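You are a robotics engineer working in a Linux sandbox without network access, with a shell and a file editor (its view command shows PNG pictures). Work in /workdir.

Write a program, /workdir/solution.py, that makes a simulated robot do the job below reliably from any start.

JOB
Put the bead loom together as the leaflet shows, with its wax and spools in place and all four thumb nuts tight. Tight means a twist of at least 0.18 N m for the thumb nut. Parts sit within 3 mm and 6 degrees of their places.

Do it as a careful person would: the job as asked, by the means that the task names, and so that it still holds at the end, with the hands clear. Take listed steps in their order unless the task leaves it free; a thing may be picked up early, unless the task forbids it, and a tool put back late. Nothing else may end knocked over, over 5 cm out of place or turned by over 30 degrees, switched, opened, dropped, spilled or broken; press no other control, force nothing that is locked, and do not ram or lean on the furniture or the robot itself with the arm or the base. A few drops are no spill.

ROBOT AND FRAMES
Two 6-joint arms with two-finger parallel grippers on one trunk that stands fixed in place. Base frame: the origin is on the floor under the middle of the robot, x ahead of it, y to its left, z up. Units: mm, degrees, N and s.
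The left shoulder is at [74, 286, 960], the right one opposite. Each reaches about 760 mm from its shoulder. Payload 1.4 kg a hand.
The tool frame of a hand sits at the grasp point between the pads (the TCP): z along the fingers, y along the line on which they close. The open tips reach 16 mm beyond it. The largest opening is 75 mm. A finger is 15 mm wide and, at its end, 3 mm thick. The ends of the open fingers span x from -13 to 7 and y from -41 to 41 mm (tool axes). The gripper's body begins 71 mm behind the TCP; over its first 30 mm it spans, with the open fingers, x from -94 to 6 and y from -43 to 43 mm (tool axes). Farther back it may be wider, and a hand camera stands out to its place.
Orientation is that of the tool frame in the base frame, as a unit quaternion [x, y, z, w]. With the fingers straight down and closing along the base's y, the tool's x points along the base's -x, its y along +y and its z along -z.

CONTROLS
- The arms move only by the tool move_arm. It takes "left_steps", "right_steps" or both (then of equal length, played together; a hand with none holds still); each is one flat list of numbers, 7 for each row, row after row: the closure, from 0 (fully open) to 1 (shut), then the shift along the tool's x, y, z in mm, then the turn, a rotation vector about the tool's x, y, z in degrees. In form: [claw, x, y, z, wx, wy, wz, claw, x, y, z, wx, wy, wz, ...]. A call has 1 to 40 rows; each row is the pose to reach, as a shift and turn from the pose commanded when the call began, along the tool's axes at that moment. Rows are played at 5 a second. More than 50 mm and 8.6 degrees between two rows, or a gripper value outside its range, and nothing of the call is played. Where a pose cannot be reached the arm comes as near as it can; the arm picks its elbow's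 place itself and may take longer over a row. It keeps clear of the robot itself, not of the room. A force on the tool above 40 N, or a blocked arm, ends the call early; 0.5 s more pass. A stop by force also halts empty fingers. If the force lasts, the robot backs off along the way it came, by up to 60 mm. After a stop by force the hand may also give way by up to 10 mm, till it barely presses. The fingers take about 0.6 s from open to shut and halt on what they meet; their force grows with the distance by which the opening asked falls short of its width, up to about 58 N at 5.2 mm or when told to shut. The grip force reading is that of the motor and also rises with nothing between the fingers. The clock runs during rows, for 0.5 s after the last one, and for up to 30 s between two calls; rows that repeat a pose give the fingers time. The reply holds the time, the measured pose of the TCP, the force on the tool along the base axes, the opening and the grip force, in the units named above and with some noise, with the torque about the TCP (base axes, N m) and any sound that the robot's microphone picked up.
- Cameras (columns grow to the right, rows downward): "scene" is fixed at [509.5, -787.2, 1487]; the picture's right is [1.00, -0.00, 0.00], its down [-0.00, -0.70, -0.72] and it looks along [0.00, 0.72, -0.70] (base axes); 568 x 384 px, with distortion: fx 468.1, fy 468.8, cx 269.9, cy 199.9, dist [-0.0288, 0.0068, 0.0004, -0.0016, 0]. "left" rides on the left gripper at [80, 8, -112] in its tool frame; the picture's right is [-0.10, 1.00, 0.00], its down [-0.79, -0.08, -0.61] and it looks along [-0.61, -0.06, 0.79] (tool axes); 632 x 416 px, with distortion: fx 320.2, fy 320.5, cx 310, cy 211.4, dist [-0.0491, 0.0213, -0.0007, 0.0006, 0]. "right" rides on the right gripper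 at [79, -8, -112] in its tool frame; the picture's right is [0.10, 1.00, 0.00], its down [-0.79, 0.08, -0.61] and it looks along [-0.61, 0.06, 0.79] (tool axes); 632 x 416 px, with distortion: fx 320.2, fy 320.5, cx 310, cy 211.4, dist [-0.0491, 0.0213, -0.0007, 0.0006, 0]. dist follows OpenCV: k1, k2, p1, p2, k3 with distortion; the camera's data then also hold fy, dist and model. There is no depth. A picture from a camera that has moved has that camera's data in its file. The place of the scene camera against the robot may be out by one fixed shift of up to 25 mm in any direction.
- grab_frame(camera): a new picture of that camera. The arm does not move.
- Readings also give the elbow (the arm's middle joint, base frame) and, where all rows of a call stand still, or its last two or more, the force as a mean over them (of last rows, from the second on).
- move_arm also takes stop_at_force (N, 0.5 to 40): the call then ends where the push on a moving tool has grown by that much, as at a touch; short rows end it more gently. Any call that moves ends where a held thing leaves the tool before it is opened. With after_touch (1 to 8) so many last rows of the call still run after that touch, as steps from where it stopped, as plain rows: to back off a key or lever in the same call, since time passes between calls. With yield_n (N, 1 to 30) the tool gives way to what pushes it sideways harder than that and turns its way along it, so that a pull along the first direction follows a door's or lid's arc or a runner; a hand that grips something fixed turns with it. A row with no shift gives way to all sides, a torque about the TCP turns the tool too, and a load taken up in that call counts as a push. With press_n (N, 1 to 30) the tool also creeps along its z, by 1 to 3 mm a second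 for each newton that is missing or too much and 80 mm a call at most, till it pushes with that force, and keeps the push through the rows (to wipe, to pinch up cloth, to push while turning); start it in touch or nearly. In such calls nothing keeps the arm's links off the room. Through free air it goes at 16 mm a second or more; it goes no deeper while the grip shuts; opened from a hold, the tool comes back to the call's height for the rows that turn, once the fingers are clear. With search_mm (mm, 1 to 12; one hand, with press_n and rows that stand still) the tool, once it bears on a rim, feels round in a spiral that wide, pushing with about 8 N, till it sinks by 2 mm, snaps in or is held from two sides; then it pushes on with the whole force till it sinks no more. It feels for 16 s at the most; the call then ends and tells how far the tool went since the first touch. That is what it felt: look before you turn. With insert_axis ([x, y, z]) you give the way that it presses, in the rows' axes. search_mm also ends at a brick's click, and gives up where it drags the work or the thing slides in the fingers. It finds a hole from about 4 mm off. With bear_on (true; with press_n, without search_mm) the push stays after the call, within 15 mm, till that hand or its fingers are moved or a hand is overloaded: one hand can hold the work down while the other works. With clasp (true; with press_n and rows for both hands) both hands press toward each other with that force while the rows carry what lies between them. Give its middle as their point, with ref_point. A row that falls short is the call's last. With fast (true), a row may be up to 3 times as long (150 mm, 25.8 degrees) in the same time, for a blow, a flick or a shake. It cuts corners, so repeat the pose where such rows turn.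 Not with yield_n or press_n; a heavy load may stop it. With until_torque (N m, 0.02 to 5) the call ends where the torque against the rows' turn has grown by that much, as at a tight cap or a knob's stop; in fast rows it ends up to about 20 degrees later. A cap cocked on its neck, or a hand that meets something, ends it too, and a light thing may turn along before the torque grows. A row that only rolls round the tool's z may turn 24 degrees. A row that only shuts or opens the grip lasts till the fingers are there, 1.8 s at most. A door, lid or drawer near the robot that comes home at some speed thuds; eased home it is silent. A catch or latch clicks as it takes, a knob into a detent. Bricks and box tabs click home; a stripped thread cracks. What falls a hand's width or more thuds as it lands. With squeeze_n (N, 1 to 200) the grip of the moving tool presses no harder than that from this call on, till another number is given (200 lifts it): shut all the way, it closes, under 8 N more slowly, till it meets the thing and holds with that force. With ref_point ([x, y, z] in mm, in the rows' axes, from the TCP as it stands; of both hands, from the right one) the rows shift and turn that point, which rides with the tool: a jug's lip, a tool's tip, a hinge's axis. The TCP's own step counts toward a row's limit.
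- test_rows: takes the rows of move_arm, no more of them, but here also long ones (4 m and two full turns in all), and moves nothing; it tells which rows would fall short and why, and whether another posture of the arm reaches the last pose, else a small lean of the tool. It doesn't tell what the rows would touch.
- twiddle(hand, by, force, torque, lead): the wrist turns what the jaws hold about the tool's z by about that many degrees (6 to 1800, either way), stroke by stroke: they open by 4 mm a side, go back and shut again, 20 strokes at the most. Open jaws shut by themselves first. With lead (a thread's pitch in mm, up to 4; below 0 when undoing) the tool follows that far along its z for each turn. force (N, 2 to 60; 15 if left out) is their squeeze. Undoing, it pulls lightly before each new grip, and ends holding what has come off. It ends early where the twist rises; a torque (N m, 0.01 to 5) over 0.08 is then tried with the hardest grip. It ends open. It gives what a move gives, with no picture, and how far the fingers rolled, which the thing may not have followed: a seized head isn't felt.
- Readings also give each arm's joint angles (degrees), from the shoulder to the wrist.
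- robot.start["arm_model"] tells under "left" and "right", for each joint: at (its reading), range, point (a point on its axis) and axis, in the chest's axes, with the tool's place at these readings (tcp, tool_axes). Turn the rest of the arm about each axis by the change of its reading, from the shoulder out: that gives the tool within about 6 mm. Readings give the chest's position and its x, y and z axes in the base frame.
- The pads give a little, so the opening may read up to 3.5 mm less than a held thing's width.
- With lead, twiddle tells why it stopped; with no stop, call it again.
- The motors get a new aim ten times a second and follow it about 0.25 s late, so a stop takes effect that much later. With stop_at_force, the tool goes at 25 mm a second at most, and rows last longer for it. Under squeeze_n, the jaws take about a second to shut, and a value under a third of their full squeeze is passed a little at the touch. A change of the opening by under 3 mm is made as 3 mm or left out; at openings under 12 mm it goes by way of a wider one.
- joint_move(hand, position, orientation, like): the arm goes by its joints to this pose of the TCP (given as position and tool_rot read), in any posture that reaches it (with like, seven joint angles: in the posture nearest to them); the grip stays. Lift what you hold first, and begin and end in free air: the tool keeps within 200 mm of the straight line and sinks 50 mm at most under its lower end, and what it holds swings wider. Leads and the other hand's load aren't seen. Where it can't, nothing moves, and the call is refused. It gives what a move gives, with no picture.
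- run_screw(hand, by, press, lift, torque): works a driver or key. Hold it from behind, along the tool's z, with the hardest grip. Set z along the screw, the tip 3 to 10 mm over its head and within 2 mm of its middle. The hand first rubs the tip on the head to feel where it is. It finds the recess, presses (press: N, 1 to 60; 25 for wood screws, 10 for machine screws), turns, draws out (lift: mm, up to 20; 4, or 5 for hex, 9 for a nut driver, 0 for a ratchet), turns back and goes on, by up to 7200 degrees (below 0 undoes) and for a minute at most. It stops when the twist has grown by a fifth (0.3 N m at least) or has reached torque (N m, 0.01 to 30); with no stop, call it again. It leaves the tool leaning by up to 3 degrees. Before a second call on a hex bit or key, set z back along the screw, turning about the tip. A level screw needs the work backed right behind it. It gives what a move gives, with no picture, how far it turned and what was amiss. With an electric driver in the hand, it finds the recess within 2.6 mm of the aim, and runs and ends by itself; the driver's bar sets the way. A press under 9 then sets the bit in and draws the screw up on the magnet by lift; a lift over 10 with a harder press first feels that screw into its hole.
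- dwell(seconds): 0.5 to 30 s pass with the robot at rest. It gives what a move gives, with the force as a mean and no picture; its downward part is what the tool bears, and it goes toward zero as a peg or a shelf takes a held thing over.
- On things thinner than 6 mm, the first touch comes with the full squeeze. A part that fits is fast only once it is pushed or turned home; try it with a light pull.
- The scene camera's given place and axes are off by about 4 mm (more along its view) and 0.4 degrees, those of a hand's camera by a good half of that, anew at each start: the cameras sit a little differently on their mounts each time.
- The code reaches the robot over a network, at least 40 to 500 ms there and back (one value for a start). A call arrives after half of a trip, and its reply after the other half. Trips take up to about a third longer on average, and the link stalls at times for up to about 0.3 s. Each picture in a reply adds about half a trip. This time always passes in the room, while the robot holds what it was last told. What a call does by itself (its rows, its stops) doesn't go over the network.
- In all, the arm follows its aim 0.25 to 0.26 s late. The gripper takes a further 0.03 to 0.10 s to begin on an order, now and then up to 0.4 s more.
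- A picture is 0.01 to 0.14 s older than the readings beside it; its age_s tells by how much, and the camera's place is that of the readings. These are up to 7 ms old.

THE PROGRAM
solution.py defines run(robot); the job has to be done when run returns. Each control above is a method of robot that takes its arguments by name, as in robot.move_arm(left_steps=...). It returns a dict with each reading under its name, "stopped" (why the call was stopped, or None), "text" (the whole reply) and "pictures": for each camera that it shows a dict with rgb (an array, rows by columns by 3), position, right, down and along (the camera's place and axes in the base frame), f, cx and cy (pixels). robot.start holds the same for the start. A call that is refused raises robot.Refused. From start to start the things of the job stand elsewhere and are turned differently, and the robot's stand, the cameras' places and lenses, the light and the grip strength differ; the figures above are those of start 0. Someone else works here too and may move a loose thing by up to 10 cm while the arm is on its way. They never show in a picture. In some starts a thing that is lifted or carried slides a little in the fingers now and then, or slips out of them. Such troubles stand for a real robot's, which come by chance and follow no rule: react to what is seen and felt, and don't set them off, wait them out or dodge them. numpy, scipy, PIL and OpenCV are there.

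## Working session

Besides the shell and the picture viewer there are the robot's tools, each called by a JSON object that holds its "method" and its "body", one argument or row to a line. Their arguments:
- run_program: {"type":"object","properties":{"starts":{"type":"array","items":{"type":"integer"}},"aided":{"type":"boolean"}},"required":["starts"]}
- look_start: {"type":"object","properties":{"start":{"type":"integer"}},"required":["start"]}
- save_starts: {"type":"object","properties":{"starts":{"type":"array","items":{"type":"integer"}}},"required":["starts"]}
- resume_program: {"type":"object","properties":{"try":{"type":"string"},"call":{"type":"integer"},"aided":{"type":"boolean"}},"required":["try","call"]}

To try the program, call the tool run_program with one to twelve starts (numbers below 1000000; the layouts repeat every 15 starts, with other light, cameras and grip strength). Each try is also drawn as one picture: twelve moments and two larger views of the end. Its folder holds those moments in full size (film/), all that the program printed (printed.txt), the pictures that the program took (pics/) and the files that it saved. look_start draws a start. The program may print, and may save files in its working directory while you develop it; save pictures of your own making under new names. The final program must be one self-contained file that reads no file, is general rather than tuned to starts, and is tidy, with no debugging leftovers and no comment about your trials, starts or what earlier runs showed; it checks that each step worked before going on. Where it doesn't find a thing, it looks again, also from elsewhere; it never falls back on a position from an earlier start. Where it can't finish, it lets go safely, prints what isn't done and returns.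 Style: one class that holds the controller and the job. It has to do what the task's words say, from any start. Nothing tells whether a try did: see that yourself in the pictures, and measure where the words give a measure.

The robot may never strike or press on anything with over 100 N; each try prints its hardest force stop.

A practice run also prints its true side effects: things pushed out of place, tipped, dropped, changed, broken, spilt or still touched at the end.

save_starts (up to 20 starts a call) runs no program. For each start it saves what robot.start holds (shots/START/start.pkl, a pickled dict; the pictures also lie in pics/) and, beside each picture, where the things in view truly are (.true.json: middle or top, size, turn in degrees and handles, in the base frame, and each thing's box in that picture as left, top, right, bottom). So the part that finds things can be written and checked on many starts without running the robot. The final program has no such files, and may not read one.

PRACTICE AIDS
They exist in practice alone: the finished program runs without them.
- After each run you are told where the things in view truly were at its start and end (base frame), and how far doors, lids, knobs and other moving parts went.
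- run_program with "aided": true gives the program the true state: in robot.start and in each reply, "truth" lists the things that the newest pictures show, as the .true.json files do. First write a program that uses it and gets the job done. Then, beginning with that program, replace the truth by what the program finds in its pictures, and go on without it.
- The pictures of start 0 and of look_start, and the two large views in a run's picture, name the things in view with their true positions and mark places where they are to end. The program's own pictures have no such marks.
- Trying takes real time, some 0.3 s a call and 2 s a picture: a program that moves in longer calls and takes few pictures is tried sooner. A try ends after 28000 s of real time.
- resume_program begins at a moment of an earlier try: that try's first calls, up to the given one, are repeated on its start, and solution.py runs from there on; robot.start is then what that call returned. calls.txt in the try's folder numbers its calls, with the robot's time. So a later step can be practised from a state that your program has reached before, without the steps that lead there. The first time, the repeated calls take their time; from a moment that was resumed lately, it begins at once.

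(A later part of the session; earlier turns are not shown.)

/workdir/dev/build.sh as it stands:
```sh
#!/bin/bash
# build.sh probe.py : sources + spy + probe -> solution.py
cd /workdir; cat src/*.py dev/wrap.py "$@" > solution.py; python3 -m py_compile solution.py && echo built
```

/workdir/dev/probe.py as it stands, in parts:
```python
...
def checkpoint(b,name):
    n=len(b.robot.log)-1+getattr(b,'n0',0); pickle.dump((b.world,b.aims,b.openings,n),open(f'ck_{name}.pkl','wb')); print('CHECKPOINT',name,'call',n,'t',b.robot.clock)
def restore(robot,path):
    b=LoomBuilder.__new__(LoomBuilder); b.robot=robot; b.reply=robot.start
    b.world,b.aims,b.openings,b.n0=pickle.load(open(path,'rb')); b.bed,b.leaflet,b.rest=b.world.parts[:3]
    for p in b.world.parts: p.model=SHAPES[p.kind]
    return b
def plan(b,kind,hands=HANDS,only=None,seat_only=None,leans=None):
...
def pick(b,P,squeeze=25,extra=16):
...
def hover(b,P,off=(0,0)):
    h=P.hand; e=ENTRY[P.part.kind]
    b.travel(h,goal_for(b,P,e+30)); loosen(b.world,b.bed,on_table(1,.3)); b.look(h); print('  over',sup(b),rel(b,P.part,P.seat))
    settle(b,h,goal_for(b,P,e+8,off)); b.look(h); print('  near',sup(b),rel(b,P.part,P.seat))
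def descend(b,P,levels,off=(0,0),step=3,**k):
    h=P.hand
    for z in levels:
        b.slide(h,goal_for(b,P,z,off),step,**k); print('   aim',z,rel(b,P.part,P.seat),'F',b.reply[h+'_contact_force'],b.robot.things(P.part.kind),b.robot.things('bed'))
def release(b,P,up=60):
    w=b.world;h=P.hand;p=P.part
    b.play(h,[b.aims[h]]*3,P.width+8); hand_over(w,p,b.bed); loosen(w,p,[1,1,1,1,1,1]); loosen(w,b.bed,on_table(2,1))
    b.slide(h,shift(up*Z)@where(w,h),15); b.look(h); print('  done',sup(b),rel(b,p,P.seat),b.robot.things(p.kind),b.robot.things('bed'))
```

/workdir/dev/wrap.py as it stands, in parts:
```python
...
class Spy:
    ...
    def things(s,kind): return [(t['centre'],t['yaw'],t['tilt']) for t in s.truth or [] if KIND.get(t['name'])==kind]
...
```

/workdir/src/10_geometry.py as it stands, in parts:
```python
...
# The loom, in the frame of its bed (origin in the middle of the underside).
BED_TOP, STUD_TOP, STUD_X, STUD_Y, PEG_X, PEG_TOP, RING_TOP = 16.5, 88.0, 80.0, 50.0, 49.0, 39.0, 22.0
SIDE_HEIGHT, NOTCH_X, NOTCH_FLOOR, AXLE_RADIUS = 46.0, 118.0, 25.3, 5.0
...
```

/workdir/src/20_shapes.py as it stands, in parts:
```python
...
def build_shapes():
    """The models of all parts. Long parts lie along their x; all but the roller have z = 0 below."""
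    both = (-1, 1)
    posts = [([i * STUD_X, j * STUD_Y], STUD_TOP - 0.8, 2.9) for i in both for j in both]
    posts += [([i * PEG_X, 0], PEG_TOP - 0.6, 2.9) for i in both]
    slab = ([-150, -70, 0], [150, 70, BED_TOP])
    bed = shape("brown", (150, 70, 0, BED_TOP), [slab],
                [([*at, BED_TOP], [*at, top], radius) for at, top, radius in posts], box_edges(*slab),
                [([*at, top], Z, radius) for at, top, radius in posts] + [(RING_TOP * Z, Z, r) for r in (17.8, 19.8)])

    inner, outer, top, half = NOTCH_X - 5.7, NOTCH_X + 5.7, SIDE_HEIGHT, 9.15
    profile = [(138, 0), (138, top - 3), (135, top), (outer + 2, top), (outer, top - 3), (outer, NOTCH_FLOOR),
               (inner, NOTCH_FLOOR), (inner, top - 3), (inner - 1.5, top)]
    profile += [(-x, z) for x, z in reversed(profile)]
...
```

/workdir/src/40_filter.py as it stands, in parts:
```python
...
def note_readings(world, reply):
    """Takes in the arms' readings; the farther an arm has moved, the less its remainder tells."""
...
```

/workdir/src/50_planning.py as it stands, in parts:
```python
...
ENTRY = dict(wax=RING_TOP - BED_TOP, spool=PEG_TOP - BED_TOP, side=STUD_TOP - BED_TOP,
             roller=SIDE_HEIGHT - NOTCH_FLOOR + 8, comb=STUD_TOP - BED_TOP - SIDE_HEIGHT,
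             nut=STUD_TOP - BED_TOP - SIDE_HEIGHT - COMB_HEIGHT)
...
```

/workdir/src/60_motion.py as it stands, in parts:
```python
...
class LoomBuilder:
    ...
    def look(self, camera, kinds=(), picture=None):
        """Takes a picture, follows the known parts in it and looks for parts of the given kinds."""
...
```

```bash
cd /workdir && python3 - <<'E'
s=open('src/10_geometry.py').read()
s=s.replace("= 16.5, 88.0, 80.0, 50.0, 49.0, 39.0, 22.0","= 18.0, 88.0, 80.0, 50.0, 49.0, 39.0, 22.0")
open('src/10_geometry.py','w').write(s)
s=open('src/20_shapes.py').read()
s=s.replace("slab = ([-150, -70, 0], [150, 70, BED_TOP])","slab = ([-150, -70, 0], [150, 70, BED_TOP - 1.5])")
open('src/20_shapes.py','w').write(s)
E
cat > dev/e5.py <<'E'
def main(robot):
    b=restore(robot,'/workdir/runs/008_start13/ck_end.pkl')
    for i,kind in enumerate(['side','roller','roller','comb','comb']):
        P=plan(b,kind,['right']); pick(b,P,40 if kind=='side' else 25); hover(b,P); checkpoint(b,kind+str(i)); e=ENTRY[kind]
        descend(b,P,[e+2,e-3,e-8]+([e-20,20] if kind=='side' else [12,6] if kind=='roller' else [])+[0,-2])
        release(b,P)
    checkpoint(b,'nuts')
    P=plan(b,'nut',['right'],leans=[0]); pick(b,P,25); hover(b,P); pickle.dump(P,open('P.pkl','wb')); checkpoint(b,'nut')
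    e=ENTRY['nut']; descend(b,P,[e+2,e-1,e-4,e-8]); b.look('right')
    for i in range(3):
        r=robot.twiddle(hand='right',by=720,force=15,lead=1.0,torque=0.25); note_readings(b.world,r); print(r['text'],robot.things('nut'),robot.things('bed')); b.look('right')
E
dev/build.sh dev/probe.py dev/e5.py; tail -3 runs/008_start13/calls.txt
```

```text
built
99 149.9 s move_arm
100 151.4 s move_arm
101 151.5 s grab_frame
```

{"method": "resume_program", "body": {
  "try": "008_start13",
  "call": 101,
  "aided": true
}}

```text
start 13: the program ran to its end; ended at 440 s after 136 calls; force stops 0; side effects: none; picture: runs/009_start13/film.png
truly, at the start (base frame, mm): loom bed middle [360.0, -210.0, 784.0], turned -90.0 degrees; thread wax middle [258.0, -476.0, 750.0], turned 11.0 degrees; warp spool middle [385.0, -558.0, 760.0], turned -30.0 degrees; loom side middle [537.0, -26.0, 763.0], turned 91.0 degrees; warp roller middle [298.0, 121.0, 763.0], turned -100.0 degrees; comb bar middle [397.0, -448.0, 749.0], turned 64.0 degrees; warp spool middle [255.0, -571.0, 760.0], turned 71.0 degrees; loom side middle [520.0, -321.0, 763.0], turned -94.0 degrees; warp roller middle [287.0, 62.0, 763.0], turned -100.0 degrees; comb bar middle [485.0, -563.0, 749.0], turned 177.0 degrees; thumb nut middle [241.0, -224.0, 748.0], turned -4.0 degrees; thumb nut middle [209.0, -410.0, 748.0], turned 148.0 degrees; thumb nut middle [217.0, -278.0, 748.0], turned 119.0 degrees; thumb nut middle [241.0, -148.0, 748.0], turned -104.0 degrees; roller rest middle [293.0, 92.0, 753.0], turned -100.0 degrees
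truly, at the end (base frame, mm): loom bed middle [360.0, -210.0, 784.0], turned -90.0 degrees; thread wax middle [360.0, -210.0, 768.0], turned 172.0 degrees; warp spool middle [360.0, -161.0, 778.0], turned -129.0 degrees; loom side middle [410.0, -210.0, 781.0], turned 90.0 degrees; warp roller middle [360.0, -92.0, 789.0], turned -90.0 degrees; comb bar middle [361.0, -130.0, 813.0], turned 90.0 degrees; warp spool middle [361.0, -259.0, 778.0], turned -81.0 degrees; loom side middle [310.0, -210.0, 781.0], turned -90.0 degrees; warp roller middle [361.0, -328.0, 789.0], turned -90.0 degrees; comb bar middle [361.0, -289.0, 813.0], turned -90.0 degrees; thumb nut middle [241.0, -224.0, 748.0], turned -4.0 degrees; thumb nut middle [209.0, -410.0, 748.0], turned 148.0 degrees; thumb nut middle [217.0, -278.0, 748.0], turned 119.0 degrees; thumb nut middle [310.0, -290.0, 830.0], turned 82.0 degrees; roller rest middle [292.0, 90.0, 753.0], turned -100.0 degrees; leaflet middle [721.0, -183.0, 873.0], turned -85.0 degrees
8.0], -4.0, 0), ([209.0, -410.0, 748.0], 148.0, 0), ([217.0, -278.0, 748.0], 119.0, 0), ([310.0, -290.0, 830.0], 74.0, 0)] [([360.0, -210.0, 784.0], -90.0, 0)]
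      [133] twiddle the grip shut on nothing ['fingers rolled: 0.0', 'strokes: 0', 'stopped: the grip shut on nothing']
clock: 437.8
left_position: [230.5, 479.4, 994.5]
left_tool_rot: [-0.4, 0.916, -0.014, -0.021]
left_contact_force: [0.0, 0.3, 0.6]
left_mean force: [0.22, 0.13, -0.17]
left_wrist_torque: [0.04, 0.01, 0.01]
left_grip_width: 9.0
left_grasp_force: 0.1
left_joint angles: [-46.8, 6.7, 0.0, 94.7, 81.3, 89.5, 0.3]
left_elbow: [95.1, 337.1, 1221.9]
right_position: [293.0, -303.2, 827.1]
right_tool_rot: [0.891, 0.452, -0.043, -0.007]
right_contact_force: [-1.2, 0.0, -0.1]
right_mean force: [-0.66, 0.36, 0.25]
right_wrist_torque: [-0.01, 0.08, 0.01]
right_grip_width: 0.0
right_grasp_force: 24.1
right_joint angles: [-8.8, 2.1, 0.0, 139.4, 43.0, 92.2, 117.4]
right_elbow: [89.0, -305.1, 1223.9]
chest position: [0.1, -0.1, 960.1]
chest axes: [[1.0, 0.0, 0.0], [0.0, 1.0, 0.0], [0.0, 0.0, 1.0]]
fingers rolled: 0.0
strokes: 0
stopped: the grip shut on nothing [([241.0, -224.0, 748.0], -4.0, 0), ([209.0, -410.0, 748.0], 148.0, 0), ([217.0, -278.0, 748.0], 119.0, 0), ([310.0, -290.0, 830.0], 82.0, 0)] [([360.0, -210.0, 784.0], -90.0, 0)]
      [135] twiddle the jaws are shut, and hold nothing ['fingers rolled: 0.0', 'strokes: 0', 'stopped: the jaws are shut, and hold nothing']
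clock: 440.3
left_position: [230.5, 479.4, 994.5]
left_tool_rot: [-0.4, 0.916, -0.014, -0.021]
left_contact_force: [0.1, 0.7, -0.1]
left_mean force: [0.24, 0.13, -0.09]
left_wrist_torque: [0.02, 0.0, 0.0]
left_grip_width: 9.0
left_grasp_force: 0.0
left_joint angles: [-46.8, 6.7, 0.0, 94.7, 81.3, 89.5, 0.3]
left_elbow: [95.1, 337.1, 1221.9]
right_position: [293.0, -303.2, 827.1]
right_tool_rot: [0.891, 0.452, -0.043, -0.007]
right_contact_force: [-0.7, 0.6, 0.5]
right_mean force: [-0.7, 0.24, 0.55]
right_wrist_torque: [-0.01, 0.07, 0.03]
right_grip_width: 0.0
right_grasp_force: 24.3
right_joint angles: [-8.8, 2.1, 0.0, 139.4, 43.0, 92.2, 117.4]
right_elbow: [89.0, -305.1, 1223.9]
chest position: [0.1, -0.1, 960.1]
chest axes: [[1.0, 0.0, 0.0], [0.0, 1.0, 0.0], [0.0, 0.0, 1.0]]
fingers rolled: 0.0
strokes: 0
stopped: the jaws are shut, and hold nothing [([241.0, -224.0, 748.0], -4.0, 0), ([209.0, -410.0, 748.0], 148.0, 0), ([217.0, -278.0, 748.0], 119.0, 0), ([310.0, -290.0, 830.0], 82.0, 0)] [([360.0, -210.0, 784.0], -90.0, 0)]
```

```bash
cd /workdir && cat $(ls -d runs/* | tail -1)/printed.txt | grep -vE "^  (hover|over)" | sed -E 's/(bed|leaflet|rest|spool|wax):[0-9.]+\/[0-9]+ //g' | cut -c1-230 | head -75
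```

```text
PLAN side right cost 2.1 lean 20 [-0.08  0.   39.43] seat [ 0. 50. 18.]
  at grasp err [ 1.72  0.13 -2.7  -0.    0.15 -0.22]
  width 17.6 force 35.7 [([540.0, -26.0, 763.0], 91.0, 0), ([310.0, -210.0, 781.0], -90.0, 0)]
  closed side:0.83/71 spool:0.38/28! in tool [ 1.92  0.06 -2.16  0.43  0.16  0.21]
  lifted side:0.29/28! side:0.82/71 roller:0.47/13 spool:0.21/101! spool:0.21/15! wax:0.22/78! in tool [ 1.84  0.12 -1.81  0.43  0.03  0.18] [([539.0, -27.0, 823.0], 91.0, 2), ([310.0, -210.0, 781.0], -90.0, 0)]
  near side:0.82/237 side:0.83/71 nut:0.77/57 nut:0.77/56 nut:0.73/53 nut:0.73/45 pos [ 3.25 -1.22 73.44] rot [-0.63 -1.06  0.09]
CHECKPOINT side0 call 115 t 171.2
   aim 72.0 pos [ 2.87 -0.8  69.75] rot [-0.39 -0.81  0.13] F [0.3, 0.1, 0.3] [([409.0, -210.0, 852.0], 90.0, 1), ([310.0, -210.0, 781.0], -90.0, 0)] [([360.0, -210.0, 784.0], -90.0, 0)]
   aim 67.0 pos [ 2.95 -0.22 65.59] rot [-0.24 -0.98  0.02] F [0.9, -0.2, -0.6] [([409.0, -210.0, 847.0], 90.0, 1), ([310.0, -210.0, 781.0], -90.0, 0)] [([360.0, -210.0, 784.0], -90.0, 0)]
   aim 62.0 pos [ 3.26 -0.23 60.36] rot [-0.24 -0.99  0.03] F [-0.4, 0.4, 0.2] [([409.0, -210.0, 842.0], 90.0, 1), ([310.0, -210.0, 781.0], -90.0, 0)] [([360.0, -210.0, 784.0], -90.0, 0)]
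   aim 50.0 pos [ 3.34 -0.27 48.19] rot [-0.25 -0.99  0.03] F [6.7, -0.6, -1.3] [([409.0, -210.0, 830.0], 90.0, 1), ([310.0, -210.0, 781.0], -90.0, 0)] [([360.0, -210.0, 784.0], -90.0, 0)]
   aim 20 pos [ 2.36 -0.68 18.18] rot [-0.4  -1.02  0.15] F [-0.1, 0.2, -1.1] [([409.0, -210.0, 800.0], 90.0, 1), ([310.0, -210.0, 781.0], -90.0, 0)] [([360.0, -210.0, 784.0], -90.0, 0)]
   aim 0 pos [ 2.65 -0.7   1.77] rot [-0.42 -0.86  0.08] F [-0.1, -1.4, 0.6] [([409.0, -210.0, 784.0], 90.0, 1), ([310.0, -210.0, 781.0], -90.0, 0)] [([360.0, -210.0, 784.0], -90.0, 0)]
   aim -2 pos [2.59 0.03 1.23] rot [-0.19 -0.78  0.04] F [4.4, 0.9, 0.6] [([410.0, -210.0, 783.0], 90.0, 1), ([310.0, -210.0, 781.0], -90.0, 0)] [([360.0, -210.0, 784.0], -90.0, 0)]
  done side:0.83/227 side:0.82/172 nut:0.73/59 nut:0.75/59 nut:0.72/55 nut:0.73/47 pos [ 0.02  0.4  -0.43] rot [ 0.37 -0.3   0.16] [([410.0, -210.0, 781.0], 90.0, 0), ([310.0, -210.0, 781.0], -90.0, 0)] [([360.0, -210.0, 784.0], -
PLAN roller right cost 1.7 lean 8 [-4.08  0.    7.68] seat [118.    0.   48.3]
  at grasp err [-0.15  1.08 -3.41 -0.58  0.35  0.42]
  width 25.3 force 21.1 [([298.0, 121.0, 763.0], -100.0, 8), ([287.0, 63.0, 763.0], -100.0, 9)]
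  closed side:0.51/57 side:0.69/103 roller:0.48/299 roller:0.42/239 in tool [ 1.17  0.08 -1.61 -0.36  0.3   0.22]
  lifted side:0.58/116 side:0.76/126 roller:0.52/311 roller:0.48/244 in tool [ 1.22  0.09 -1.6  -0.34  0.26  0.24] [([298.0, 121.0, 763.0], -100.0, 9), ([285.0, 62.0, 801.0], -100.0, 8)]
  near side:0.70/331 side:0.74/290 comb:0.78/82 comb:0.69/263 roller:0.49/311 pos [ 0.22 -0.95 35.31] axis [57.3  -0.37 -0.16]
CHECKPOINT roller1 call 138 t 202.0
   aim 30.7 pos [ 1.02 -0.71 32.04] axis [57.3  -0.26 -0.05] F [0.1, -1.7, 0.7] [([298.0, 121.0, 763.0], -100.0, 9), ([361.0, -329.0, 821.0], -90.0, 19)] [([360.0, -210.0, 784.0], -90.0, 0)]
   aim 25.7 pos [ 1.1  -0.7  26.83] axis [57.3  -0.26 -0.05] F [0.7, -0.2, 1.1] [([298.0, 121.0, 763.0], -100.0, 9), ([361.0, -329.0, 816.0], -90.0, 19)] [([360.0, -210.0, 784.0], -90.0, 0)]
   aim 20.7 pos [-0.51 -0.17 21.77] axis [57.3  -0.15  0.06] F [-0.3, -1.1, 0.3] [([298.0, 121.0, 763.0], -100.0, 9), ([360.0, -328.0, 811.0], -90.0, 19)] [([360.0, -210.0, 784.0], -90.0, 0)]
   aim 12 pos [ 0.36 -0.56 13.58] axis [57.3  -0.16  0.16] F [3.7, -1.2, -1.6] [([298.0, 121.0, 763.0], -100.0, 9), ([361.0, -328.0, 803.0], -90.0, 19)] [([360.0, -210.0, 784.0], -90.0, 0)]
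   aim 6 pos [0.32 0.4  6.88] axis [57.3  -0.03 -0.05] F [-5.2, -0.5, 2.0] [([298.0, 121.0, 763.0], -100.0, 9), ([360.0, -328.0, 796.0], -90.0, 19)] [([360.0, -210.0, 784.0], -90.0, 0)]
   aim 0 pos [0.8  0.43 1.81] axis [57.3   0.08  0.06] F [0.6, -0.3, 0.5] [([298.0, 121.0, 763.0], -100.0, 9), ([361.0, -328.0, 791.0], -90.0, 19)] [([360.0, -210.0, 784.0], -90.0, 0)]
   aim -2 pos [ 1.18  0.43 -0.2 ] axis [57.3   0.08  0.06] F [1.4, 0.4, 0.0] [([298.0, 121.0, 763.0], -100.0, 9), ([361.0, -328.0, 789.0], -90.0, 19)] [([360.0, -210.0, 784.0], -90.0, 0)]
  done side:0.72/371 side:0.73/354 comb:0.75/88 comb:0.69/247 roller:0.67/177 pos [ 0.95 -0.54 -0.32] axis [57.3   0.07 -0.09] [([298.0, 121.0, 763.0], -100.0, 9), ([361.0, -328.0, 789.0], -90.0, 27)] [([360.0, -210.0, 784.0], -90
PLAN roller right cost 2.0 lean 14 [-4.85  0.    7.98] seat [-118.     0.    48.3]
  at grasp err [-0.22  0.95 -4.51 -0.42  0.02 -0.07]
  width 25.0 force 23.4 [([298.0, 121.0, 763.0], -100.0, 9), ([361.0, -328.0, 789.0], -90.0, 27)]
  closed side:0.55/94 roller:0.51/286 in tool [ 0.92  0.08 -1.17 -0.32 -0.3   0.03]
  lifted side:0.64/119 roller:0.52/300 in tool [ 0.83  0.06 -1.01 -0.29 -0.53  0.06] [([297.0, 119.0, 800.0], -100.0, 8), ([361.0, -328.0, 789.0], -90.0, 27)]
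  near side:0.69/193 side:0.80/177 roller:0.53/299 pos [-1.63 -0.57 35.63] axis [57.3  -0.01 -0.39]
CHECKPOINT roller2 call 161 t 229.7
   aim 30.7 pos [-0.18 -0.73 32.27] axis [57.3   0.02 -0.05] F [-5.0, -2.8, 0.5] [([359.0, -92.0, 821.0], -90.0, 9), ([361.0, -328.0, 789.0], -90.0, 27)] [([360.0, -210.0, 784.0], -90.0, 0)]
   aim 25.7 pos [-1.02  0.85 27.35] axis [57.3   0.15 -0.06] F [2.0, 1.2, 2.5] [([360.0, -92.0, 816.0], -90.0, 9), ([361.0, -328.0, 789.0], -90.0, 27)] [([360.0, -210.0, 784.0], -90.0, 0)]
   aim 20.7 pos [-0.71 -0.39 22.19] axis [57.3   0.02 -0.17] F [0.1, 0.7, 0.8] [([359.0, -92.0, 811.0], -90.0, 9), ([361.0, -328.0, 789.0], -90.0, 27)] [([360.0, -210.0, 784.0], -90.0, 0)]
   aim 12 pos [-0.61  0.28 13.48] axis [57.3   0.02 -0.07] F [0.1, -0.6, 1.1] [([360.0, -92.0, 802.0], -90.0, 9), ([361.0, -328.0, 789.0], -90.0, 27)] [([360.0, -210.0, 784.0], -90.0, 0)]
   aim 6 pos [-0.42  0.18  7.92] axis [57.3   0.02 -0.19] F [0.3, 0.2, -0.1] [([360.0, -92.0, 797.0], -90.0, 9), ([361.0, -328.0, 789.0], -90.0, 27)] [([360.0, -210.0, 784.0], -90.0, 0)]
   aim 0 pos [-0.32  0.07  1.5 ] axis [57.3   0.02 -0.19] F [0.8, 0.2, 1.0] [([360.0, -92.0, 790.0], -90.0, 9), ([361.0, -328.0, 789.0], -90.0, 27)] [([360.0, -210.0, 784.0], -90.0, 0)]
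   aim -2 pos [-0.32 -0.06  0.09] axis [57.3   0.02 -0.19] F [0.4, 0.7, 0.4] [([360.0, -92.0, 789.0], -90.0, 9), ([361.0, -328.0, 789.0], -90.0, 27)] [([360.0, -210.0, 784.0], -90.0, 0)]
  done side:0.66/230 side:0.73/284 roller:0.69/190 pos [-0.68  0.51  0.21] axis [57.3   0.11 -0.08] [([360.0, -92.0, 789.0], -90.0, 9), ([361.0, -328.0, 789.0], -90.0, 27)] [([360.0, -210.0, 784.0], -90.0, 0)]
PLAN comb right cost 1.5 lean 14 [-5.72  0.   19.48] seat [80.  0. 64.]
  at grasp err [-0.07  3.09 -5.34 -0.47 -0.14 -0.04]
  width 21.4 force 22.8 [([397.0, -448.0, 749.0], 64.0, 0), ([485.0, -563.0, 749.0], 177.0, 0)]
  closed comb:0.71/257 in tool [0.69 0.19 1.49 0.12 0.19 0.02]
  lifted comb:0.72/257 in tool [ 0.67  0.28  1.62  0.27  0.23 -0.06] [([397.0, -448.0, 749.0], 64.0, 0), ([482.0, -561.0, 786.0], 177.0, 1)]
  near side:0.73/306 side:0.68/320 comb:0.68/255 comb:0.78/227 roller:0.74/158 roller:0.70/70 pos [-0.18  1.02 31.55] rot [-0.12  0.08  0.24]
CHECKPOINT comb3 call 184 t 257.6
   aim 26.0 pos [ 0.69  0.79 27.62] rot [-0.1  -0.14  0.13] F [0.6, -0.1, 0.3] [([397.0, -448.0, 749.0], 64.0, 0), ([361.0, -288.0, 841.0], -89.0, 0)] [([360.0, -210.0, 784.0], -90.0, 0)]
   aim 21.0 pos [ 0.62  0.25 23.56] rot [-0.1  -0.25  0.13] F [-0.4, -0.2, 0.8] [([397.0, -448.0, 749.0], 64.0, 0), ([361.0, -288.0, 837.0], -89.0, 0)] [([360.0, -210.0, 784.0], -90.0, 0)]
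   aim 16.0 pos [ 0.76  0.25 23.3 ] rot [-0.1  -0.36  0.13] F [-0.7, 0.1, 4.8] [([397.0, -448.0, 749.0], 64.0, 0), ([361.0, -288.0, 836.0], -89.0, 0)] [([360.0, -210.0, 784.0], -90.0, 0)]
   aim 0 pos [-0.18 -0.12  3.81] rot [-0.1  -0.    0.14] F [0.0, 0.0, 3.7] [([397.0, -448.0, 749.0], 64.0, 0), ([360.0, -290.0, 817.0], -90.0, 4)] [([360.0, -210.0, 784.0], -90.0, 0)]
   aim -2 pos [ 0.55 -0.55  1.64] rot [-0.1  -0.11  0.14] F [0.6, 0.5, 2.1] [([397.0, -448.0, 749.0], 64.0, 0), ([361.0, -290.0, 815.0], -90.0, 2)] [([360.0, -210.0, 784.0], -90.0, 0)]
  done side:0.78/213 side:0.70/335 comb:0.73/289 comb:0.77/211 roller:0.72/140 roller:0.71/76 pos [0.51 0.24 0.27] rot [-0.14 -0.08  0.19] [([397.0, -448.0, 749.0], 64.0, 0), ([361.0, -289.0, 813.0], -90.0, 0)] [([360.0, -210.0, 7
PLAN comb right cost 2.0 lean 8 [-4.59  0.   19.18] seat [-80.   0.  64.]
  at grasp err [-1.5   0.6  -2.12 -0.21 -0.07 -0.09]
  width 21.1 force 22.9 [([398.0, -447.0, 749.0], 64.0, 0), ([361.0, -289.0, 813.0], -90.0, 0)]
  closed side:0.44/63 comb:0.69/258 roller:0.80/22 in tool [-1.08  0.1  -1.09 -0.23  0.11 -0.12]
  lifted side:0.47/107 comb:0.68/258 roller:0.73/107 in tool [-1.06 -0.   -1.14 -0.47  0.2  -0.08] [([395.0, -446.0, 789.0], 64.0, 1), ([361.0, -289.0, 813.0], -90.0, 0)]
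  near side:0.69/263 side:0.71/217 comb:0.72/126 comb:0.71/257 roller:0.70/11 roller:0.68/142 pos [-0.28 -0.86 30.36] rot [-0.25  0.08 -0.04]
CHECKPOINT comb4 call 205 t 283.2
   aim 26.0 pos [ 0.54 -0.35 28.11] rot [-0.14 -0.36 -0.03] F [0.5, 0.2, 1.2] [([361.0, -130.0, 841.0], 90.0, 1), ([361.0, -289.0, 813.0], -90.0, 0)] [([360.0, -210.0, 784.0], -90.0, 0)]
   aim 21.0 pos [ 0.65 -0.01 23.28] rot [-0.14 -0.36 -0.03] F [0.1, -0.7, 1.2] [([361.0, -130.0, 836.0], 90.0, 1), ([361.0, -289.0, 813.0], -90.0, 0)] [([360.0, -210.0, 784.0], -90.0, 0)]
   aim 16.0 pos [ 0.32  0.04 18.15] rot [-0.03 -0.24 -0.02] F [0.6, 1.0, 1.0] [([360.0, -130.0, 831.0], 90.0, 1), ([361.0, -289.0, 813.0], -90.0, 0)] [([360.0, -210.0, 784.0], -90.0, 0)]
   aim 0 pos [ 0.43 -0.19  2.69] rot [-0.03 -0.23 -0.03] F [-0.7, -0.3, 0.1] [([361.0, -130.0, 815.0], 90.0, 1), ([361.0, -289.0, 813.0], -90.0, 0)] [([360.0, -210.0, 784.0], -90.0, 0)]
   aim -2 pos [ 1.15 -0.96  0.09] rot [-0.04 -0.23 -0.03] F [2.4, 2.6, 2.4] [([361.0, -130.0, 813.0], 90.0, 0), ([361.0, -289.0, 813.0], -90.0, 0)] [([360.0, -210.0, 784.0], -90.0, 0)]
  done side:0.66/197 side:0.72/257 comb:0.72/181 comb:0.73/305 roller:0.69/27 roller:0.66/137 pos [ 0.71  0.09 -0.31] rot [-0.06 -0.31 -0.  ] [([361.0, -130.0, 813.0], 90.0, 0), ([361.0, -289.0, 813.0], -90.0, 0)] [([360.0, -210.0
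CHECKPOINT nuts call 213 t 292.1
PLAN nut right cost 1.9 lean 0 [-3.   0.  20.6] seat [ 80.  -50.   75.3]
  at grasp err [-0.34 -1.03 -1.99  0.4   0.13 -0.05]
  width 25.9 force 23.7 [([241.0, -224.0, 748.0], -4.0, 0), ([209.0, -410.0, 748.0], 148.0, 0), ([217.0, -278.0, 748.0], 119.0, 0), ([240.0, -147.0, 749.0], -103.0, 0)]
```

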